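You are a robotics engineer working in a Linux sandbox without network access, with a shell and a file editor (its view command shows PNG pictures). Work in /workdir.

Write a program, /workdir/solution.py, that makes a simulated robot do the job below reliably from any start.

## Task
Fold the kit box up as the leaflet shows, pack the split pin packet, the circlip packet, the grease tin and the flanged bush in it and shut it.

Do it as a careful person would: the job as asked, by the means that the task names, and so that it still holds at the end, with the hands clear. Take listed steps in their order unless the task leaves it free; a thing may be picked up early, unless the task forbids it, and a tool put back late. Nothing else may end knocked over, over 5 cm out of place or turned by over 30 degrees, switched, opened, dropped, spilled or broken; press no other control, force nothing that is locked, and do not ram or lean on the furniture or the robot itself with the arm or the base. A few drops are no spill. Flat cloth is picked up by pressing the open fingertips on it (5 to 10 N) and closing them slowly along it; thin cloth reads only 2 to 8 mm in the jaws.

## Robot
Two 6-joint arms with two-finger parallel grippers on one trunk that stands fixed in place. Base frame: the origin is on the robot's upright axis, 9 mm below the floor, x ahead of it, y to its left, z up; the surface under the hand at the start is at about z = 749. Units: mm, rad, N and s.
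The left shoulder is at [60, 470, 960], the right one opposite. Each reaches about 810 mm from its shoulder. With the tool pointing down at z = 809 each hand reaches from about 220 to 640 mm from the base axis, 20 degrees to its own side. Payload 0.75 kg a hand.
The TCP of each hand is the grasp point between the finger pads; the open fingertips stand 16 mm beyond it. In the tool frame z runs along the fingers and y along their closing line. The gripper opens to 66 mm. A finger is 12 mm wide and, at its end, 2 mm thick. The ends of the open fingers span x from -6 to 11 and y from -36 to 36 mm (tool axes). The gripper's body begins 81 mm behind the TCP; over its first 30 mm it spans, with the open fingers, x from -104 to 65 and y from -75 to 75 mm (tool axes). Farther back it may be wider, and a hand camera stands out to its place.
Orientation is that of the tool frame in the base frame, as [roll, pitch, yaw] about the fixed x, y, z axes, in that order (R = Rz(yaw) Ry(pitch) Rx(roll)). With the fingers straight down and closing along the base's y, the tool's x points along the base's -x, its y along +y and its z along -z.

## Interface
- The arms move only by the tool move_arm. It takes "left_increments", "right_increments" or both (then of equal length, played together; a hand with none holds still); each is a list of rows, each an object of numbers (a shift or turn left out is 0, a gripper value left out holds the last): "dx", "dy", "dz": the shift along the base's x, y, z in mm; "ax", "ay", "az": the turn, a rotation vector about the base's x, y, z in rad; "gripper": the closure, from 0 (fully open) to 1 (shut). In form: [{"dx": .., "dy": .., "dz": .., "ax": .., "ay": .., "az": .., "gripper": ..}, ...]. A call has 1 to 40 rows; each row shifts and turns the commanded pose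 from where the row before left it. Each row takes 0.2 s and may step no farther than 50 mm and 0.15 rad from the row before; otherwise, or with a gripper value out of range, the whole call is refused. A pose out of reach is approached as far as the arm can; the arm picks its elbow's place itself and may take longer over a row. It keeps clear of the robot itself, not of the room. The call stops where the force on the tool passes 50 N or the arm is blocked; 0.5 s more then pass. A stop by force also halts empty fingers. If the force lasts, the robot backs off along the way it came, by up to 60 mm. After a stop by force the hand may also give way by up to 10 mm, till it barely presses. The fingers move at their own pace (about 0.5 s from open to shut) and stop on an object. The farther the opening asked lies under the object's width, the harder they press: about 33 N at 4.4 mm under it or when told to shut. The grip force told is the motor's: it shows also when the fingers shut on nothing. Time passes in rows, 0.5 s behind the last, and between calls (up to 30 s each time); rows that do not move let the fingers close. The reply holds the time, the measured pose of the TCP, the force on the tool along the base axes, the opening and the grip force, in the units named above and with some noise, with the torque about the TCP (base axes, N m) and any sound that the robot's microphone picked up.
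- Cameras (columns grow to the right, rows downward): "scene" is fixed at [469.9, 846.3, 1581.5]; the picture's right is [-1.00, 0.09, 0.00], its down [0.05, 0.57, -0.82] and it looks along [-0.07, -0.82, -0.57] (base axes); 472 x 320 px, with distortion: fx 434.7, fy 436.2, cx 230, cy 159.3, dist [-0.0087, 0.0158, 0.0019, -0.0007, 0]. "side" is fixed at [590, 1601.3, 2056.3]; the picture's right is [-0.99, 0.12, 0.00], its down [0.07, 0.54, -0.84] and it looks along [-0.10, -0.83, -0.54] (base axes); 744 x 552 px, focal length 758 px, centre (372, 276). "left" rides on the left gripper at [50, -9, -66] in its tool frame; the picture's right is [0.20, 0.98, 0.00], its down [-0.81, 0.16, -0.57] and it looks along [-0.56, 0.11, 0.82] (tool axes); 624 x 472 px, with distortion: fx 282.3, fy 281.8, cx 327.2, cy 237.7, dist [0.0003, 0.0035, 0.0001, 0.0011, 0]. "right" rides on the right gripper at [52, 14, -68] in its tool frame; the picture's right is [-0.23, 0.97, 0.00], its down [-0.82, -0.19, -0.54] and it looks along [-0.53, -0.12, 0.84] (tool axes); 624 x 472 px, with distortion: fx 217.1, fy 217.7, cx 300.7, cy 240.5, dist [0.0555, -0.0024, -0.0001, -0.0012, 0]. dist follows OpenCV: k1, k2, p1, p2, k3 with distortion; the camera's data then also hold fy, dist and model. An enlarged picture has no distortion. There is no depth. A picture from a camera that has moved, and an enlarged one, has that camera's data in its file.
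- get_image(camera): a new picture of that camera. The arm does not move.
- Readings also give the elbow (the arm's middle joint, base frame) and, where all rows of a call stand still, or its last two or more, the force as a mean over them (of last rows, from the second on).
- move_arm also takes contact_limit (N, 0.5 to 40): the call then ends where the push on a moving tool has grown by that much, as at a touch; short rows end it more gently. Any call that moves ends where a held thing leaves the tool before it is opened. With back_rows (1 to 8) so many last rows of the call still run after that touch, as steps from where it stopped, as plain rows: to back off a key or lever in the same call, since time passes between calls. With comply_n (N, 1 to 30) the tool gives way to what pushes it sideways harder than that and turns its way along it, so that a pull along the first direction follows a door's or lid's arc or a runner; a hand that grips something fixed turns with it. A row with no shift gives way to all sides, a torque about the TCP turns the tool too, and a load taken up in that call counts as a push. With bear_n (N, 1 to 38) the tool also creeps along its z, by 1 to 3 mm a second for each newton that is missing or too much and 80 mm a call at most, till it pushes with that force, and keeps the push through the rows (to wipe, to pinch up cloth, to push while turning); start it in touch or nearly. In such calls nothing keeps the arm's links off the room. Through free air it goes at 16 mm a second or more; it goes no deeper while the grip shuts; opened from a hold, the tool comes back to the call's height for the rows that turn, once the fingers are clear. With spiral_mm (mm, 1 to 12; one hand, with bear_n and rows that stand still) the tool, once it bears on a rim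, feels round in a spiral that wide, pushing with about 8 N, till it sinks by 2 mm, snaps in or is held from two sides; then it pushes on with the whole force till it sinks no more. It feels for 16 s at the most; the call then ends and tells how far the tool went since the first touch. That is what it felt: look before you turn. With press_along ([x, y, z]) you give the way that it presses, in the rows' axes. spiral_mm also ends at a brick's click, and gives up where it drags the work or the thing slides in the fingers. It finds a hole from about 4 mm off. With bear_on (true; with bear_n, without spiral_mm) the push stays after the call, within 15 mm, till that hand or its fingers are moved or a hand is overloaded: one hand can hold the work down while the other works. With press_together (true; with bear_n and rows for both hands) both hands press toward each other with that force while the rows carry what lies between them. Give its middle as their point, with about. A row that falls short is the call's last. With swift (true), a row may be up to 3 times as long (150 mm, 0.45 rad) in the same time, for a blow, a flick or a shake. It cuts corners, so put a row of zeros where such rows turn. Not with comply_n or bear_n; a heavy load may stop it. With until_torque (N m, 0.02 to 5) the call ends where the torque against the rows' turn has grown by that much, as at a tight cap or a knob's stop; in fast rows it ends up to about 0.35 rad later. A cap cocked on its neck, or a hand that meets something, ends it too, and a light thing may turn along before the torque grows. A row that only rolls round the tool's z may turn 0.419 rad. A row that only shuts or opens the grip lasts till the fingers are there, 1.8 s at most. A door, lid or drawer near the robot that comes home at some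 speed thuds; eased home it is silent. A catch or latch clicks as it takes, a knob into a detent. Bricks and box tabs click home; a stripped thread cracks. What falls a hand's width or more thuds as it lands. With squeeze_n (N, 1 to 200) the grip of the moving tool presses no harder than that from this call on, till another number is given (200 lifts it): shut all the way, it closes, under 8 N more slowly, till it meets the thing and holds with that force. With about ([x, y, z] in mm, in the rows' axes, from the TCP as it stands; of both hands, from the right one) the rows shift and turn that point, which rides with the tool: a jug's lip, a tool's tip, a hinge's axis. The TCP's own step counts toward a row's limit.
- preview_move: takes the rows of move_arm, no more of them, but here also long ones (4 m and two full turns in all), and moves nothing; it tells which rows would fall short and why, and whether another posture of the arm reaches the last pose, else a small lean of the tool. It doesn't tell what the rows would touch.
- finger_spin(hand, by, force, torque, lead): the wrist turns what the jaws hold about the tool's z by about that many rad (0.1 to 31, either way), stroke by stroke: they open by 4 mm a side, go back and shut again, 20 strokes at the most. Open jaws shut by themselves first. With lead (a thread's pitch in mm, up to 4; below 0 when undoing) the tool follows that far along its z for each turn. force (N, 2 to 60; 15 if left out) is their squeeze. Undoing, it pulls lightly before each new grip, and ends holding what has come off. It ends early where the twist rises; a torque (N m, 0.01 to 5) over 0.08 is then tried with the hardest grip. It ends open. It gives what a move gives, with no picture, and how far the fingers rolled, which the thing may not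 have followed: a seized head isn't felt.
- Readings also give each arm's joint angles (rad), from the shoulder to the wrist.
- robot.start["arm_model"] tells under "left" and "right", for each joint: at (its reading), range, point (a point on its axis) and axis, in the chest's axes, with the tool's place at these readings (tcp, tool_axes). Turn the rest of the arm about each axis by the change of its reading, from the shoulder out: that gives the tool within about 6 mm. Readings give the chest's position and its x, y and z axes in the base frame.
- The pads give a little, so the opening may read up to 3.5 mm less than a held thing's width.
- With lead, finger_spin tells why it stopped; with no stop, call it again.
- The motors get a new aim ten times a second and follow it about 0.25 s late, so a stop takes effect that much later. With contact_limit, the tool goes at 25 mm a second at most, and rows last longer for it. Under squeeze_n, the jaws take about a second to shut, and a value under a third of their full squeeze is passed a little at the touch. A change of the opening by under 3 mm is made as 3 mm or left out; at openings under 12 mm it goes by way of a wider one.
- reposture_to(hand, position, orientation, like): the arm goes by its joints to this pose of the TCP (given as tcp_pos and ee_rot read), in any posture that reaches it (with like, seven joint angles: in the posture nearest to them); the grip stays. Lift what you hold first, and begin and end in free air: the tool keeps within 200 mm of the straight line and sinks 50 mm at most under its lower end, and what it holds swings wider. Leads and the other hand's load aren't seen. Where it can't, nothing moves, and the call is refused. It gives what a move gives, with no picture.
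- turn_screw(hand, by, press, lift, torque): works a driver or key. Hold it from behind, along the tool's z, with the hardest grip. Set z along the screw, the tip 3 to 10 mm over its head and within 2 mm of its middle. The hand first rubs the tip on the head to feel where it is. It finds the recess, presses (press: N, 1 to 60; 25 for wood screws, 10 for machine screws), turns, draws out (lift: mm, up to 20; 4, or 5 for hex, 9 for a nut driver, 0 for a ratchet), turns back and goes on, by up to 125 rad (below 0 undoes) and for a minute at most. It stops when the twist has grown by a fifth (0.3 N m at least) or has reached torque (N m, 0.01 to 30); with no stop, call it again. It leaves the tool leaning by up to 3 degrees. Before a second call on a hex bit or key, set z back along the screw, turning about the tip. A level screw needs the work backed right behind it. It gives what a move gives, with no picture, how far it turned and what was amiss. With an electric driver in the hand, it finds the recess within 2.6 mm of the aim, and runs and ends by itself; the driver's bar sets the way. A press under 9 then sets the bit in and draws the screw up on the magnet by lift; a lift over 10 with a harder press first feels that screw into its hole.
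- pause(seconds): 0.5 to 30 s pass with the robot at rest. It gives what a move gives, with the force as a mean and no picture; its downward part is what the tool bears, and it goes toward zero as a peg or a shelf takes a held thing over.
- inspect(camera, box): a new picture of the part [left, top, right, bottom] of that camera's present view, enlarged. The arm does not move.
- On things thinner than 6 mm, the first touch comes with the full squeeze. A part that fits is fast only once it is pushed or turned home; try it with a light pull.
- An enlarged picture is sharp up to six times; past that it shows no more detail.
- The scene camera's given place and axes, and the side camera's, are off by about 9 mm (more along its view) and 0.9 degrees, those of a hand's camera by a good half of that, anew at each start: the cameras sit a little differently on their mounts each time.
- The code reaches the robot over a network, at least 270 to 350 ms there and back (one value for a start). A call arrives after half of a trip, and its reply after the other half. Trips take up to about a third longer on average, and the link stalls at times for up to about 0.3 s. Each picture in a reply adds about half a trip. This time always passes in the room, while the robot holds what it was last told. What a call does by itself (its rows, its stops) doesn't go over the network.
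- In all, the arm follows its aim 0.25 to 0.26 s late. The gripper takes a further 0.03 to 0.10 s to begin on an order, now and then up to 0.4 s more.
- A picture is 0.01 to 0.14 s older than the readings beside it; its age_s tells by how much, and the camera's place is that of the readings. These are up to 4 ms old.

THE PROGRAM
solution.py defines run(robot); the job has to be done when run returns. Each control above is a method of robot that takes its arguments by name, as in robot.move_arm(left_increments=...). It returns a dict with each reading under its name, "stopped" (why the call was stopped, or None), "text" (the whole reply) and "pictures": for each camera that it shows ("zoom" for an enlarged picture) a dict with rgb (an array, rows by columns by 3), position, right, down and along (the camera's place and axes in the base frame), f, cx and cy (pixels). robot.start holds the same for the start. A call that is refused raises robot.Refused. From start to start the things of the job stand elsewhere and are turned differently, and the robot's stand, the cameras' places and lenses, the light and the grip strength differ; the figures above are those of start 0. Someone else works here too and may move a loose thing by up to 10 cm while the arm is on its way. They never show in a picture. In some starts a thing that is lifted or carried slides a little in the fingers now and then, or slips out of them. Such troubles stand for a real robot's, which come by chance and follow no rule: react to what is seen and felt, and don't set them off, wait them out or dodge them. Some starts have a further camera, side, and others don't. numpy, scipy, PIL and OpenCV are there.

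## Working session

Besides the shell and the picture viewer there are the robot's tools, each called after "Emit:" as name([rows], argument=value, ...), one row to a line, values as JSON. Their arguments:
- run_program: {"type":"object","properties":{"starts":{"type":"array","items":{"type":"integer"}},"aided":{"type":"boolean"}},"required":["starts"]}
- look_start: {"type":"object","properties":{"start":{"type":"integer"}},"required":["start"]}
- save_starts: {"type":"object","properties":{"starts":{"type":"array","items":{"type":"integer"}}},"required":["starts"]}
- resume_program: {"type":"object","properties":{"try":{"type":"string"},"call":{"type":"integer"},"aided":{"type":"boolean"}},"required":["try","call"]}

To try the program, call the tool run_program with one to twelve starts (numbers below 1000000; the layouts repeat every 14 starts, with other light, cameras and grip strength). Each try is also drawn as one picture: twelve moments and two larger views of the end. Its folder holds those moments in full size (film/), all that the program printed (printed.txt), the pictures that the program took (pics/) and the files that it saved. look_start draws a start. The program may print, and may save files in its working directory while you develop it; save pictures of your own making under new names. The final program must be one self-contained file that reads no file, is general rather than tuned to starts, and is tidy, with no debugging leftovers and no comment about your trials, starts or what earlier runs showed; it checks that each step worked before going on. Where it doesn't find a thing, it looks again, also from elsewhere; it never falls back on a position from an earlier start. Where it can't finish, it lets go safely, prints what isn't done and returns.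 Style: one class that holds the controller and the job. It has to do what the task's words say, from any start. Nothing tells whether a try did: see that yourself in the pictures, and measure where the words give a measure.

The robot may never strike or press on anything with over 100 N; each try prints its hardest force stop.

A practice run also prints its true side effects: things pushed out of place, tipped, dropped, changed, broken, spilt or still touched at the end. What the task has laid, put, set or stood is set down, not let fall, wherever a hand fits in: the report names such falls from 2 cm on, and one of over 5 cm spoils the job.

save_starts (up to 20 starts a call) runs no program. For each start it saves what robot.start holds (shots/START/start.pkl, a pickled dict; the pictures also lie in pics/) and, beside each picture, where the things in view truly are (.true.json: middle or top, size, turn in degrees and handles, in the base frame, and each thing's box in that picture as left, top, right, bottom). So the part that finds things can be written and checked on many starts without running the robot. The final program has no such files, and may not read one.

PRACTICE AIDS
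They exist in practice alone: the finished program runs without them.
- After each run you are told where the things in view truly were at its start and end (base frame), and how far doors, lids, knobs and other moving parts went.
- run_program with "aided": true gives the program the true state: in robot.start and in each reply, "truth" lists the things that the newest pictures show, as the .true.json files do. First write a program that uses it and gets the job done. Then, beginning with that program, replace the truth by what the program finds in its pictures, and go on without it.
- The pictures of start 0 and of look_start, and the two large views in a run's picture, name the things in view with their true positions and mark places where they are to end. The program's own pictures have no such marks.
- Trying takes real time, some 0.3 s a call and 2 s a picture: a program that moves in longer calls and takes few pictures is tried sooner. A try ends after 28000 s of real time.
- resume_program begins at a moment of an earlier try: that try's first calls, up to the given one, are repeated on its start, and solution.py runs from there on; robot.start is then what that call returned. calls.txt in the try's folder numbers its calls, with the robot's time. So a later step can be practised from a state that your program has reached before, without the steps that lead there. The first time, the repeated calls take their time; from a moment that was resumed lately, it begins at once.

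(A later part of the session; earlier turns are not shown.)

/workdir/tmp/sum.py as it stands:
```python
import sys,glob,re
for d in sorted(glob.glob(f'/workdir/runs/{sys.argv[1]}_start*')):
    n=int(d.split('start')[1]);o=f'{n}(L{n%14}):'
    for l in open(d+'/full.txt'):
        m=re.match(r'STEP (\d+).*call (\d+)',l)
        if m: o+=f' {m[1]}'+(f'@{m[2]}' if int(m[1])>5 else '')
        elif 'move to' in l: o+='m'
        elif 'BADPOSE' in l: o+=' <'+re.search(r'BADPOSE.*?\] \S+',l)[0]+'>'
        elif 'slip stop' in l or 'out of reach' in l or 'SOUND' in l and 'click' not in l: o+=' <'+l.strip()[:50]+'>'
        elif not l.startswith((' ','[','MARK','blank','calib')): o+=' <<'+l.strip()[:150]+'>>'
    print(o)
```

```bash
cd /workdir; ls; wc -l dev/*.py; cat solution.py
```

```text
dev
pics
runs
shots
solution.py
start0
tmp
v.sh
   658 dev/core.py
   132 dev/dbg.py
    67 dev/flat.py
  1250 dev/job.py
    57 dev/kin.py
   204 dev/see.py
  2368 total
import sys,os;sys.path[:0]=['/workdir/dev']
from dbg import *
@guarded
def run(robot):
    s=X(Spy(robot));s.most=4
    if int(os.getcwd().split('start')[-1]) in (189,193,195): s.fixed.pop('side',0)
    s.survey(); s.anchor(); s.go()
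```

```bash
cd /workdir; python tmp/sum.py 083 | cut -c1-260 | head -120
```

```text
161(L7): 0 1m 2m 3 4 5m 6@247m 7@290m 8@316m <<lock the front wall: the front wall is not up>> 7@365 8@383 <<lock the front wall: the front wall is not up>> 1m 1m 1 1 <<ERROR SystemError('enough') [('run', 7), ('go', 128), ('work', 1197), ('begin', 126)]>>
163(L9): 0mmm 1 2 3 4 5m 6@289 7@324 8@343 <<lock the front wall: the front wall is not up>> 7@395 8@409 <<lock the front wall: the front wall is not up>> <BADPOSE [ 1.7 18.1] -9.5> <SOUND 444 heard: thud, thud> <SOUND 445 heard: thud> 0 <<fold the right side:
165(L11): 0 1m 2m 3 4m 5m 6@268 7@304 8@325m <<lock the front wall: the front wall is not up>> 8@383 <<lock the front wall: the front wall is not up>> <BADPOSE [13.6 0.9] 3.8> <BADPOSE [ 92.7 170.6] -101.8> 2 <<fold the right back ear: the hands have no room>>
167(L13): 0 0 1 2m 3 4 5m 6@254 7@292m 7@321 8@333m <<lock the front wall: a move was stopped in row 1 (left hand): the force on the tool passed its limit at 54 N>> 7@384m 8@414 <<lock the front wall: the front wall is not up>> 7@458 8@476m <<lock the front wa
173(L5): 0mmmm 1 2 3 4 5m 6@258 7@291 8@309m <<lock the front wall: the front wall is not up>> 7@363 8@376 <<lock the front wall: the front wall is not up>> 8@411m <<lock the front wall: the front wall is not up>> 8@463 <<lock the front wall: the front wall is
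175(L7): 0 1m 2m 3 4 5m 6@242m 7@284m 8@312m <<lock the front wall: the front wall is not up>> 7@363 8@378 <<lock the front wall: the front wall is not up>> 1m 1m 1 1 <<ERROR SystemError('enough') [('run', 7), ('go', 128), ('work', 1197), ('begin', 126)]>>
177(L9): 0mmm 1 2 3 4 5m 6@285 7@314 8@331m <<lock the front wall: the front wall is not up>> 7@385 8@401 <<lock the front wall: the front wall is not up>> 7@440m 8@463m <<lock the front wall: the front wall is not up>> 7@521 8@535 <<lock the front wall: the f
179(L11): 0 1m 2m 3 4m 5m 6@274 7@304 8@325m <<lock the front wall: a move was stopped in row 1 (left hand): the force on the tool passed its limit at 64 N>> 7@377m 7@407m 8@442m <<lock the front wall: the front wall is not up>> 7@509m 8@540m <<lock the front 
180(L12): 0m 1 2 3m 4 5 6@245 7@278 8@296m <<lock the front wall: the front wall is not up>> 7@347 8@363 <<lock the front wall: the front wall is not up>> 7@403m 8@427m <<lock the front wall: the front wall is not up>> 8@484 <<lock the front wall: the front wa
189(L7): 0 1 2m 3m 4 5m 6@244 7@277m 8@306m <<lock the front wall: the front wall is not up>> 1m 1m 1 1 <<ERROR SystemError('enough') [('run', 7), ('go', 128), ('work', 1197), ('begin', 126)]>>
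193(L11): 0 1m 2m 3 4m 5m 6@239 7@273 8@290m <<lock the front wall: the front wall is not up>> <BADPOSE [29. 2.9] 4.6> <BADPOSE [-167.7 743.6] 3.8> 0m <<fold the right side: the right hand has no room>> <BADPOSE [-219.4 720.7] -23.1> <BADPOSE [-100.9 733.9] -1
195(L13): <<survey: the left hand cannot reach>> <<survey: the left hand cannot reach>> <<ERROR RuntimeError('the left hand cannot reach') [('run', 7), ('survey', 884), ('calibrate', 643), ('swing', 378), ('move', 361), ('track', 346)]>>
```

```bash
cd /workdir; cat dev/core.py
```

```text
"""Folds the kit box, packs the four parts from the tray into it and shuts it."""
import contextlib
import copy
import itertools
import re

import cv2
import numpy as np
from scipy.ndimage import map_coordinates
from scipy.optimize import least_squares
from scipy.signal import fftconvolve
from scipy.spatial import ConvexHull
from scipy.spatial.transform import Rotation

inv, norm, rad = np.linalg.inv, np.linalg.norm, np.radians
deg = np.degrees  # dev
EX, EY, EZ = np.eye(3)


def rx(a):
    c, s = np.cos(a), np.sin(a)
    return np.array([[1, 0, 0], [0, c, -s], [0, s, c]])


def ry(a):
    c, s = np.cos(a), np.sin(a)
    return np.array([[c, 0, s], [0, 1, 0], [-s, 0, c]])


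def rz(a):
    c, s = np.cos(a), np.sin(a)
    return np.array([[c, -s, 0], [s, c, 0], [0, 0, 1]])


def turn(vector):
    return cv2.Rodrigues(np.array(vector, float))[0]


def turn_of(matrix):
    return Rotation.from_matrix(matrix).as_rotvec()


def pose(rotation=None, place=(0, 0, 0)):
    frame = np.eye(4)
    frame[:3, 3] = place
    if rotation is not None:
        frame[:3, :3] = rotation
    return frame


def put(frame, points):
    return np.asarray(points, float) @ frame[:3, :3].T + frame[:3, 3]


def unit(vector):
    vector = np.asarray(vector, float)
    return vector / np.maximum(norm(vector, axis=-1, keepdims=True), 1e-9)


def heading(frame):
    return np.arctan2(frame[1, 0], frame[0, 0])


def blend(first, second, share):
    swing = turn(share * turn_of(second[:3, :3] @ first[:3, :3].T))
    return pose(swing @ first[:3, :3], first[:3, 3] + share * (second[:3, 3] - first[:3, 3]))


def lattice(spans, step):
    axes = [np.linspace(low, high, int(np.ceil((high - low) / step)) + 1) for low, high in spans]
    return np.stack(np.meshgrid(*axes, indexing='ij'), -1).reshape(-1, len(spans))


def sample(image, pixels):
    return map_coordinates(image, [pixels[..., 1], pixels[..., 0]], order=1, mode='constant')


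# The arms. Joint angles are mirrored for the left arm so that both share one model.
HANDS = {'left': -1, 'right': 1}
OTHER = {'left': 'right', 'right': 'left'}
UPPER_ARM, FOREARM, HAND = np.array([59.55, 0, 300]), 300.0, 199.8
LOW = np.array([-3.05, -1.81, 0.25, -3.05, -1.83, -3.05])
HIGH = np.array([3.05, 1.22, 3.10, 3.05, 2.19, 3.05])
GIVE = np.array([18, 4, 4, 40, 15, 40]) * 1e-3      # rad per N m
TIP = pose(place=(4.2, 0, 16))                         # the fingertips in the tool frame
OPEN = 66.0
FINGER = np.array([(x, y, z) for z, xs, ys in (
    (16, (-2, 10), (0, 2)), (-32, (-18, 21), (3, 22)), (-50, (-25, 29), (5, 26)),
    (-62, (-25, 27), (5, 26)), (-80, (-20, 15), (5, 26))) for x in xs for y in ys], float)
FINGER_FACES = np.unique(ConvexHull(FINGER).equations.round(3), axis=0)
BLOCKS = np.array([((-38, 32), (-75, 75), (-112, -81)), ((-106, -30), (-25, 25), (-135, -84)),
                   ((-32, 32), (-38, 38), (-225, -110)), ((36, 68), (-32, 32), (-92, -56))], float)
BALL = 34 * np.r_[np.eye(3), -np.eye(3), unit(list(itertools.product((1, -1), repeat=3)))]
PLATFORM = lattice([(-200, 184), (-620, 620), (772, 838)], 2000)
SHELL = np.concatenate([lattice(block, 30) for block in BLOCKS])

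# The blank, in its own frame: x to the right, y toward the lid, z up from the bench.
# Each panel: its parent, a point on its crease, the crease's axis and its outline.
CARD = 3.0
BENCH = 742.0                                          # a first guess; the cameras measure it


def both_halves(half):
    return half + [(-x, y) for x, y in reversed(half)]


PANELS = {
    'floor': (None, None, None, both_halves([(101.5, -71.5), (101.5, 71.5)])),
    'front': ('floor', (0, -71.5), -EX, both_halves([(103, -120.7), (103, -77.5), (101.5, -71.5)])),
    'top': ('front', (0, -120.7), -EX, both_halves([(99, -127.7), (99, -120.7)])),
    'inner': ('top', (0, -127.7), -EX, both_halves(
        [(39, -174.8), (41, -177.7), (71, -177.7), (73, -174.8), (96.4, -174.8), (99, -127.7)])),
    'back': ('floor', (0, 71.5), EX, both_halves([(101.3, 71.5), (101.3, 120.7)])),
    'lid': ('back', (0, 120.7), EX, both_halves([(97, 120.7), (97, 254.2)])),
    'flap': ('lid', (0, 254.2), EX, both_halves([(92.4, 254.2), (80.3, 294.3)])),
}
for _s in (1, -1):
    for _name, _parent, _point, _axis, _outline in (
            ('side', 'floor', (101.5, 0), -_s * EY,
             [(101.5, -68.2), (150.7, -68.2), (150.7, 68.2), (101.5, 68.2)]),
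            ('front ear', ('side', _s), (126.7, -68.2), -EX,
             [(104.5, -128.4), (138.8, -128.4), (148.7, -108.3), (148.7, -68.2), (104.5, -68.2)]),
            ('back ear', ('side', _s), (126.7, 68.2), EX,
             [(104.5, 68.2), (148.7, 68.2), (148.7, 104.3), (138.8, 124.5), (104.5, 124.5)]),
            ('wing', 'lid', (97, 187), -_s * EY,
             [(97, 126.8), (104.2, 128), (113.4, 133.7), (122.6, 144.1), (130.6, 157.1),
              (137.8, 171.3), (137.8, 231.2), (97, 247.3)])):
        PANELS[_name, _s] = (_parent, (_s * _point[0], _point[1]), _axis,
                             [(_s * x, y) for x, y in _outline][::_s])
CREASES = [name for name in PANELS if name != 'floor']


def rim_points():
    """Points round each panel: its number, the place, the way out, and the number of the panel creased there."""
    for number, (name, panel) in enumerate(PANELS.items()):
        ring = np.pad(panel[3], ((0, 0), (0, 1)))
        for a, b in zip(ring, np.roll(ring, -1, 0)):
            length, way = norm(b - a), unit(b - a)
            out = np.cross(way, EZ)
            crease = sum(k for k, (parent, point, axis, _) in enumerate(PANELS.values())
                         if k and (parent == name or k == number) and abs(axis @ way) > .99 and abs((a[:2] - point) @ out[:2]) < 1)
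            for along in np.linspace(2.5, length - 2.5, int(length / 5) + 1) if length > 8 else ():
                yield number, a + along * way, out, crease


RIMS = [np.array(column) for column in zip(*rim_points())]
BOUNDS = np.array([np.resize(ConvexHull(panel[3]).equations, (8, 3)) for panel in PANELS.values()])


class Core:
    """Controller."""
    squeeze = 200
    dry = clicked = False

    def __init__(self, robot):
        self.robot = robot
        self.now = robot.start
        chest = np.array(robot.start['chest position'])
        self.shoulder = {h: chest + robot.start['arm_model'][h]['point'][1] for h in HANDS}
        self.zero = {h: np.zeros(6) for h in HANDS}          # true joint angles less the readings
        self.mount = {}                                      # each hand camera in its tool frame
        self.aim = {h: pose(place=8 * EZ) @ self.reading(h) for h in HANDS}      # the commanded pose
        self.drift = {h: np.zeros(6) for h in HANDS}         # the way each joint last moved
        self.push = {h: np.zeros(3) for h in HANDS}
        self.width = {h: self.now[h + '_gripper_width'] for h in HANDS}
        self.goal = {h: self.joints(h) for h in HANDS}
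        self.lag, self.lag_spread = {}, {}
        for hand in HANDS:
            self.lag[hand] = np.r_[np.zeros(6), 2.5, 2, 6, 1.5, 3, 4, 2, 4, 2, 1.4, np.zeros(6)]
            spread = np.r_[3, 3, 4, 15, 15, 8, .5, .5, 5, 1, 2, 2, 1, 2, 1, .4, np.ones(6)]
            self.lag_spread[hand] = np.diag(spread ** 2)
            self.mount[hand] = inv(self.reading(hand)) @ self.lens_pose(robot.start['pictures'][hand])
        self.fixed = {name: self.lens_pose(shot) for name, shot in robot.start['pictures'].items()
                      if name not in HANDS}
        self.lens = {name: {k: v for k, v in shot.items() if k != 'rgb'}
                     for name, shot in robot.start['pictures'].items()}
        self.rest = {'left': np.array([-.55, -.2, 1.85, 0, 1.45, 0]), 'right': np.array([.3, -.2, 1.85, 0, 1.45, 0])}
        self.box = None
        self.fold = dict.fromkeys(CREASES, 0.0)

    # ------------------------------------------------------------------ kinematics

    def chain(self, hand, q):
        """The joints' axes, a point on each axis, and the tool frame."""
        waist = rz(q[0])
        elbow = self.shoulder[hand] + waist @ ry(q[1]) @ UPPER_ARM
        fore = waist @ ry(q[1] + q[2]) @ rz(q[3])
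        wrist = elbow + FOREARM * fore[:, 2]
        tool = fore @ ry(q[4]) @ rz(q[5])
        axes = np.array([EZ, waist[:, 1], waist[:, 1], fore[:, 2], fore[:, 1], tool[:, 2]])
        points = np.array([self.shoulder[hand]] * 2 + [elbow] + [wrist] * 3)
        return axes, points, pose(tool, wrist + HAND * tool[:, 2])

    def solve(self, hand, tool, near):
        """The joint angles nearest to `near` for a tool frame; out of reach, the stretched arm."""
        wrist = tool[:3, 3] - HAND * tool[:3, 2] - self.shoulder[hand]
        upper, crank = norm(UPPER_ARM), np.arctan2(UPPER_ARM[0], UPPER_ARM[2])
        bend = np.arccos(np.clip((wrist @ wrist - upper ** 2 - FOREARM ** 2) / (2 * upper * FOREARM), -1, 1))
        lean = (np.arctan2(np.hypot(*wrist[:2]), wrist[2])
                - np.arctan2(FOREARM * np.sin(bend), upper + FOREARM * np.cos(bend)))
        waist = np.arctan2(wrist[1], wrist[0])
        m = (rz(waist) @ ry(lean + bend)).T @ tool[:3, :3]
        q = np.array([waist, lean - crank, bend + crank, np.arctan2(m[1, 2], m[0, 2]),
                      np.arccos(np.clip(m[2, 2], -1, 1)), np.arctan2(m[2, 1], -m[2, 0])])
        if near is None:
            return q
        flipped = q + [0, 0, 0, np.pi, -2 * q[4], np.pi]
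        options = [near + (x - near + np.pi) % (2 * np.pi) - np.pi for x in (q, flipped)]
        return min(options, key=lambda x: np.abs(x - near).sum())

    def reading(self, hand):
        return pose(Rotation.from_euler('xyz', self.now[hand + '_ee_rot']).as_matrix(),
                    self.now[hand + '_tcp_pos'])

    def joints(self, hand):
        if self.dry:
            return self.goal[hand]
        s = HANDS[hand]
        told = np.delete(self.now[hand + '_joint angles'], 2) * [s, 1, 1, s, 1, s]
        tool = self.reading(hand)
        axes, points, model = self.chain(hand, told)
        miss = np.r_[(tool[:3, 3] - model[:3, 3]) / .1, turn_of(tool[:3, :3] @ model[:3, :3].T) / 1e-3]
        slope = np.r_[np.cross(axes, model[:3, 3] - points).T / .1, axes.T / 1e-3]
        return told + np.linalg.solve(slope.T @ slope + np.eye(6) / 7e-4 ** 2, slope.T @ miss)

    def tip_at(self, hand, q):
        return self.chain(hand, q + self.zero[hand])[2] @ TIP

    def joints_for(self, hand, tip, near):
        zero = self.zero[hand]
        return self.solve(hand, tip @ inv(TIP), None if near is None else near + zero) - zero

    def tip(self, hand):
        """Where the fingertips truly are."""
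        return self.tip_at(hand, self.joints(hand))

    def wanted(self, hand):
        """Where the fingertips were last sent."""
        return self.tip_at(hand, self.goal[hand])

    # ------------------------------------------------------------------ motion

    def lag_terms(self, hand, q, drift, relief=0):
        """Maps the lag model (aim offset, sag, friction, local rest) to each joint's lag in rad."""
        axes, points, tool = self.chain(hand, q)
        weights = ((1, .79, .27 * points[1] + .73 * points[2]), (2, .73, .37 * points[2] + .63 * points[3]),
                   (5, .96, put(tool, (-15, 0, -106))))
        load = np.zeros(6)
        for last, mass, place in weights:
            load[:last + 1] += (np.cross(place - points, -9.81e-3 * mass * EZ) * axes).sum(1)[:last + 1]
        slope = np.r_[np.cross(axes, tool[:3, 3] - points).T * 1e-3, axes.T * .2]
        offset = np.linalg.solve(slope.T @ slope + 1e-4 * np.eye(6), slope.T) * [1, 1, 1, .2, .2, .2]
        return 1e-3 * np.c_[offset, np.diag(load)[:, [1, 2, 4]], -np.diag(drift),
                            -np.eye(6)[1] * drift * np.abs(load - relief), np.eye(6)]

    def learn_lag(self, hand, travel):
        """Kalman update of the lag model from an arm at rest in free air."""
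        q = self.joints(hand)
        terms = self.lag_terms(hand, q, self.drift[hand])
        axes, points, tool = self.chain(hand, q)
        slope = np.r_[np.cross(axes, tool[:3, 3] - points).T / .6, axes.T / 4e-3]
        miss = slope @ (q - self.solve(hand, self.aim[hand], q) - terms @ self.lag[hand])
        terms = slope @ terms
        spread = self.lag_spread[hand]
        spread[-6:, -6:] += np.diag([1, 2, 3, 2, 2, 2]) ** 2 * min(1, .1 + 3 * travel)
        gain = spread @ terms.T @ inv(terms @ spread @ terms.T + np.eye(6))
        self.lag[hand] = self.lag[hand] + gain @ miss
        self.lag_spread[hand] = spread - gain @ terms @ spread
        self.advance(hand, self.lag[hand][:6] * np.repeat((1, 1e-3), 3))
        self.lag[hand][:6] = 0

    def advance(self, hand, step):
        self.aim[hand] = pose(turn(step[3:]) @ self.aim[hand][:3, :3], self.aim[hand][:3, 3] + step[:3])

    def row(self, hand, q, push, width):
        """The rows that bring the joints to q, with the fingertips pushing as asked."""
        self.drift[hand] = np.clip(self.drift[hand] + (q - self.goal[hand]) / 8e-4, -1, 1)
        self.goal[hand], self.push[hand], self.width[hand] = q, push, width
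        axes, points, tool = self.chain(hand, q)
        torque = np.cross(axes, (tool @ TIP)[:3, 3] - points) @ push * 1e-3
        order = q - self.lag_terms(hand, q, self.drift[hand], torque) @ self.lag[hand] + GIVE * torque
        aim, last = self.chain(hand, order)[2], self.aim[hand]
        step = np.r_[aim[:3, 3] - last[:3, 3], turn_of(aim[:3, :3] @ last[:3, :3].T)]
        step /= max(1, norm(step[:3]) / 45, norm(step[3:]) / .14)
        self.advance(hand, step)
        row = dict(zip(('dx', 'dy', 'dz', 'ax', 'ay', 'az'), step.tolist()))
        return dict(row, gripper=float(np.clip(1 - width / OPEN, 0, 1)))

    def play(self, tracks, free=True):
        """Plays one list of (joints, push, width) for each hand, a row for each entry."""
        if self.dry:
            for hand, track in tracks.items():
                self.goal[hand], self.push[hand], self.width[hand] = track[-1]
            return
        before, length, done = dict(self.goal), max(map(len, tracks.values())), 0
        while done < length:
            count = -(-(length - done) // -(-(length - done) // 40))
            rows = {hand + '_increments': [self.row(hand, *track[min(done + k, len(track) - 1)]) for k in range(count)]
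                    for hand, track in tracks.items()}
            self.now = self.robot.move_arm(**rows, squeeze_n=self.squeeze)
            self.clicked |= 'click' in self.now['text']
            fault = self.now['stopped']
            if fault:
                for hand in HANDS:
                    if hand in tracks or hand + ' hand' in fault:
                        self.resume(hand, hand + ' hand' in fault)
                slip = re.search(r'row (\d+).*left the tool', fault)
                if not slip:
                    raise RuntimeError(f"a move was {fault.split(' (the')[0]}")
                print('  slip stop', slip[1])  # dev
                count = int(slip[1]) - (done + int(slip[1]) == length)
< truncated lines 312-412 >
...       else:
            lens = self.lens[camera]
            centre = put(inv(self.fixed[camera]), about)
            middle, reach = self.pixels(lens, centre), lens['f'] * radius / centre[2] * np.array([1.25, .85])
            size = 2 * np.array([lens['cx'], lens['cy']])
            frame = np.r_[np.clip(middle - reach, 0, size - 40), np.clip(middle + reach, 30, size - 10)]
            shot = dict(self.robot.inspect(camera=camera, box=[int(v) for v in frame])['pictures']['zoom'])
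        shot['name'] = camera
        if camera in HANDS:
            shot['q'] = self.joints(camera)
            shot['pose'] = self.chain(camera, shot['q'] + self.zero[camera])[2] @ self.mount[camera]
        else:
            shot['pose'] = self.fixed[camera]
        image = shot['rgb'].astype('f4')
        shot['tan'] = cv2.GaussianBlur(image[..., 0] - image[..., 2], (0, 0), .8)
        shot['hue'] = cv2.GaussianBlur(shot['tan'] / (image.sum(2) + 60), (0, 0), 1.5)
        shot['light'] = np.log(cv2.GaussianBlur(image.sum(2), (0, 0), .7) + 30)
        hidden, lumps = np.zeros(image.shape[:2], 'u1'), [PLATFORM] * (camera not in HANDS)
        for hand in HANDS:
            lumps += self.hulls(hand, self.joints(hand), self.now[hand + '_gripper_width'])[:2 if hand == camera else None]
        for lump in lumps:
            lump = put(inv(shot['pose']), lump)
            if lump[:, 2].max() > 20:
                lump[:, 2] = np.maximum(lump[:, 2], 3)
                corners = np.clip(self.pixels(shot, lump), -2e4, 2e4).astype('i4')
                cv2.fillConvexPoly(hidden, cv2.convexHull(corners), 1)
        hidden[[0, -1]] = hidden[:, [0, -1]] = 1
        shot['free'] = 1 - cv2.dilate(hidden, np.ones((9, 9))).astype('f4')
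        return shot

    def seen_on(self, shot, layer, points):
        """A layer of a picture at points in the room, and whether they are in sight."""
        local = put(inv(shot['pose']), points)
        spots = self.pixels(shot, local)
        return sample(shot[layer], spots), (sample(shot['free'], spots) > .99) & (local[..., 2] > 0)

    def search(self, shots, layer, contrast, points, ways, spans, yaws, step, order=1, taken=()):
        """The level pose at which a layer falls off most along `ways` at `points`, and the share that does.

        With order 2 a rise counts as much as a fall. `taken` lists places and radii that are left out."""
        xs, ys = (np.arange(low, high, step) for low, high in spans)
        fields = {}
        for level in np.unique(points[:, 2]):
            grid = np.stack(np.meshgrid(xs, ys, level, indexing='ij'), -1)[:, :, 0]
            total, count = 0, 0
            for shot in shots:
                view, sight = self.seen_on(shot, layer, grid)
                sight = cv2.erode(sight.astype('u1'), np.ones((5, 5)))
                slope = -np.tensordot([1, 1j], np.gradient(cv2.GaussianBlur(view, (0, 0), .8)), 1)
                total, count = total + sight * (slope / np.hypot(np.abs(slope), contrast)) ** order, count + sight
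            fields[level] = total / np.maximum(count, len(shots) ** .5)
        size, best = int(norm(points[:, :2], axis=1).max() / step) + 1, (-1, None)
        for yaw in yaws:
            cells = size - np.rint((points @ rz(yaw).T)[:, :2] / step).astype(int)
            weights = np.conj((ways @ rz(yaw).T)[:, :2] @ [1, 1j]) ** order / len(points)
            score = 0
            for level, field in fields.items():
                kernel, own = np.zeros((2 * size + 1,) * 2, complex), points[:, 2] == level
                np.add.at(kernel, tuple(cells[own].T), weights[own])
                score = score + fftconvolve(field, kernel, 'same').real
            for place, radius in taken:
                score[np.hypot(xs[:, None] - place[0], ys - place[1]) < radius] = -1
            if score.max() > best[0]:
                i, j = np.unravel_index(score.argmax(), score.shape)
                best = score.max(), pose(rz(yaw), (xs[i], ys[j], 0))
        return best

    # ------------------------------------------------------------------ the card in pictures

    @staticmethod
    def frames(fold):
        """Takes each panel from the flat blank to its folded place."""
        frames = {'floor': np.eye(4)}
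        for name in CREASES:
            parent, point, axis, _ = PANELS[name]
            swing, point = turn(axis * rad(fold[name])), np.array([*point, CARD / 2])
            frames[name] = frames[parent] @ pose(swing, point - swing @ point)
        return frames

    @staticmethod
    def hits(frames, eye, points):
        """How far along each ray from the eye (1 at its point) the card is first met."""
        back = inv(list(frames.values()))[:, :3].astype('f4')
        start, rays = back @ np.r_[eye, 1][:, None].astype('f4'), back[..., :3] @ (points - eye).T.astype('f4')
        share = (np.clip(start[:, 2:], 0, CARD) - start[:, 2:]) / (rays[:, 2:] + 1e-9)
        bounds = BOUNDS.astype('f4')
        inside = (bounds[..., :2] @ (start + share * rays)[:, :2] < .5 - bounds[..., 2:]).all(1)
        return np.where(inside & (share[:, 0] > 0), share[:, 0], np.inf).min(0)

    def rims(self, shot, box, fold, skip=1):
        """Where a face of the card should be seen to end: panel, flat point, way out, and if no card lies behind."""
        frames, eye = self.frames(fold), put(inv(box), shot['pose'][:3, 3])
        owner, flat, outward, crease = (column[::skip] for column in RIMS)
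        sight = (inv(list(frames.values())) @ np.r_[eye, 1])[owner, :3] - flat
        flat, far = flat + CARD * (sight[:, 2:] > 0) * EZ, norm(sight, axis=1)
        local = put(inv(shot['pose']) @ box, self.folded(frames, owner, flat))
        keep = (np.abs(sight[:, 2]) > .15 * far) & (local[:, 2] > .48 * far) & (np.r_[90, list(fold.values())][crease] > 15)
        cut = (crease == 0) & (CARD * (sight * outward).sum(1) * shot['f'] > 1.5 * far ** 2)
        owner, flat, outward, far, cut = owner[keep], flat[keep], outward[keep], far[keep], cut[keep]
        probes = np.concatenate([self.folded(frames, owner, flat + way * outward) for way in (-2, 0, 3, 7)])
        behind = (self.hits(frames, eye, probes).reshape(4, -1) - 1) * far
        alone = np.isinf(behind[2:]).all(0)
        keep = (behind[:2] > -2).all(0) & (cut | (behind[2:] > 10).all(0))
        return owner[keep], flat[keep], outward[keep], alone[keep]

    @staticmethod
    def folded(frames, owner, flat):
        stack = np.array(list(frames.values()))[owner]
        return np.einsum('nij,nj->ni', stack[:, :3, :3], flat) + stack[:, :3, 3]

    def match(self, shot, box, fold, reach, skip=1):
        """Looks across each expected rim, `reach` pixels either way, for the end of the face's colour."""
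        owner, flat, outward, _ = self.rims(shot, box, fold, skip)
        frames, view = self.frames(fold), inv(shot['pose']) @ box
        spot, ahead, beyond = self.pixels(shot, put(view, [self.folded(frames, owner, flat + way)
                                                           for way in (0, outward @ rz(np.pi / 2), outward)]))
        across = unit((ahead - spot)[:, ::-1] * [1, -1])
        across *= np.sign((across * (beyond - spot)).sum(1))[:, None]
        steps = np.arange(-reach - 1, reach + 1.1, .5)
        line = spot[:, None] + across[:, None] * steps[:, None]
        tan, light, free = (sample(shot[layer], line) for layer in ('tan', 'light', 'free'))
        shade = np.abs(light[:, :-2] - light[:, 2:])
        fall = np.maximum(tan[:, :-2] - tan[:, 2:], 10 * shade / np.hypot(shade, .12)) * (free[:, 1:-1] > .99)
        peak = (fall * (1 - .5 * (steps[1:-1] / (reach + 1)) ** 2))[:, 1:-1].argmax(1) + 1
        a, b, c = (fall[np.arange(len(spot)), peak + k] for k in (-1, 0, 1))
        shift = steps[peak + 1] + np.clip(.25 * (a - c) / np.minimum(a - 2 * b + c, -1e-6), -.5, .5)
        sought = sample(shot['free'], spot) > .99
        found = sought & (b > 3) & (b >= a) & (b >= c)
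        return dict(owner=owner[found], flat=flat[found], across=across[found], sought=owner[sought], strength=b[found],
                    spot=(spot + across * shift[:, None])[found])

    def misses(self, shot, found, view, frames):
        """How many pixels each matched rim lies from where a model puts it."""
        model = self.pixels(shot, put(view, self.folded(frames, found['owner'], found['flat'])))
        return ((model - found['spot']) * found['across']).sum(1)

    def align(self, shot, slack):
        """The camera's pose from the flat blank, starting up to `slack` rad off."""
        _, flat, outward, _ = self.rims(shot, self.box, self.fold, 2)
        view, frames = inv(shot['pose']) @ self.box, self.frames(self.fold)
        grid = np.arange(-slack, slack + 1e-6, 4 / shot['f'])
        swings = Rotation.from_rotvec(list(itertools.product(grid, grid, np.linspace(-.6, .6, 5) * slack))).as_matrix()
        inner, outer = (self.pixels(shot, put(view, flat + d * outward) @ swings.transpose(0, 2, 1)) for d in (-4, 4))
        score = (np.clip(sample(shot['hue'], inner) - sample(shot['hue'], outer), -.06, .06)
                 * sample(shot['free'], inner) * sample(shot['free'], outer)).sum(1)
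        shot['pose'] = shot['pose'] @ pose(swings[score.argmax()].T)
        for reach in (10, 5, 3, 2):
            found, start = self.match(shot, self.box, self.fold, reach), shot['pose']

            def moved(x):
                return start @ pose(turn(x[:3] / 200), x[3:])
            fit = least_squares(lambda x: np.r_[self.misses(shot, found, inv(moved(x)) @ self.box, frames), x * .03],
                                np.zeros(6), loss='cauchy', f_scale=reach / 5)
            shot['pose'] = moved(fit.x)
        shot['weight'] = np.linalg.cholesky(inv(.4 * inv(fit.jac.T @ fit.jac + 1e-4 * np.eye(6)) + .1 * np.eye(6))).T
        good = (np.abs(fit.fun[:-6]) < .8).sum()
        return good > 50 and good > .6 * len(found['sought'])

    # ------------------------------------------------------------------ calibration

    def find_blank(self):
        """The flat blank's rough pose, from whichever camera shows it best."""
        _, flat, outward, _ = self.rims(dict(pose=pose(rx(np.pi), (0, 0, 5e3)), f=1), np.eye(4), self.fold)
        for waist in (None, .5, .9, .2):
            if waist is not None:
                self.swing('right', np.array([waist, -.2, 1.5, 0, 1.75, 0]))
            finds = []
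            for camera in ('right', *self.fixed):
                shot = self.shoot(camera)
                finds.append((*self.search([shot], 'hue', .01, flat * [1, 1, 0] + BENCH * EZ, outward,
                                           ((-100, 900), (-750, 500)), rad(np.arange(0, 360, 4)), 8), shot))
            for share, place, shot in sorted(finds, key=lambda find: -find[0]):
                self.box = place @ pose(place=BENCH * EZ)
                if share > .25 and self.align(shot, .06):
                    print('blank', shot['name'], round(share, 2))  # dev
                    return
        raise RuntimeError('the blank is not to be seen')

    def viewpoints(self, hand, count):
        """Postures that look at the blank and between them pin down the joints' zero errors."""
        random, middle = np.random.default_rng(0), put(self.box, (0, 40, 0))
        bearing = np.arctan2(*(middle - self.shoulder[hand])[1::-1])
        options = []
        for _ in range(4000):
            lean = turn((random.uniform(-.7, .7), random.uniform(-.9, .35), 0))
            tool = rz(bearing) @ lean @ rz(random.uniform(-1.7, 1.7)) @ ry(np.pi)
            sight = tool @ self.mount[hand][:3, :3] @ unit((0, -.35, 1))
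            place = middle - sight * random.uniform(200, 340) - tool @ self.mount[hand][:3, 3]
            q = self.solve(hand, pose(tool, place), None)
            wrist = place - HAND * tool[:, 2]
            if (q[2] > .55 and .45 < q[4] < 2 and abs(q[3]) < 1.3 and abs(q[5]) < 2 and sight[2] < -.6
                    and place[2] > middle[2] + 110 and min(place[0], wrist[0]) > 260
                    and put(inv(self.box), wrist)[1] < 200):
                axes, points, frame = self.chain(hand, q)
                eye = put(frame, self.mount[hand][:3, 3])
                axes, points = np.r_[axes, tool.T, [EZ]], np.r_[points, [eye] * 3, [middle]]
                slope = np.c_[np.r_[np.cross(axes, eye - points).T, 200 * axes.T] * .03,
                              np.r_[np.c_[tool, np.eye(3)], np.zeros((3, 6))] * 5]
                options.append((q, slope.T @ slope))
                if len(options) == 150:
                    break
        known, chosen = np.eye(16), []
        for _ in range(min(count, len(options))):
            q, gain = options.pop(int(np.argmax([np.linalg.slogdet(known + gain)[1] for _, gain in options])))
            known = known + gain
            chosen.append(q)
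        return sorted(chosen, key=lambda q: q[5])

    def calibrate(self):
        """Finds the joints' zero errors, the cameras' seats and the blank's pose in one fit."""
        told, rough, views, shots = dict(self.mount), self.box, [], []
        spread = np.r_[np.tile([.03, .015, .02, .05, .05, .05, .008, .008, .008, 4, 4, 4], 2), .1, 30, 30, 20]

        def unpack(x):
            x = x * spread
            for k, hand in enumerate(HANDS):
                own = x[12 * k:12 * k + 12]
                self.zero[hand], self.mount[hand] = own[:6], told[hand] @ pose(turn(own[6:9]), own[9:])
            self.box = rough @ pose(rz(x[24]), x[25:])

        def errors(x):
            unpack(x)
            parts = [x]
            for hand, q, seen, weight in views:
                gap = inv(self.box @ seen) @ self.chain(hand, q + self.zero[hand])[2] @ self.mount[hand]
                parts.append(weight @ np.r_[200 * turn_of(gap[:3, :3]), gap[:3, 3]])
            return np.concatenate(parts)

        x = np.zeros(len(spread))
        for hand in ('right', 'left'):
            for q in self.viewpoints(hand, 9):
                self.swing(hand, q, width=OPEN)
                self.wait(.5)
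                shot = self.shoot(hand)
                shots.append(shot)
                if self.align(shot, np.interp(sum(view[0] == hand for view in views), (0, 1, 3, 4), (.22, .14, .14, .05))):
                    views.append((hand, shot['q'], inv(self.box) @ shot['pose'], shot['weight']))
                    x = least_squares(errors, x, loss='soft_l1', f_scale=2, max_nfev=15).x
                    unpack(x)
            self.swing(hand, self.rest[hand])
            if sum(view[0] == hand for view in views) < 4:
                raise RuntimeError(f'the {hand} camera has too few views of the blank')
        misfits = norm(errors(x)[len(x):].reshape(-1, 6), axis=1)
        print('calibration', len(views), np.round(misfits, 1), np.abs(x).max().round(1))  # dev
        if np.percentile(misfits, 80) > 8 or misfits[-1] > 15 or np.abs(x).max() > 6:
            raise RuntimeError('the views of the blank do not agree')
        return shots
```

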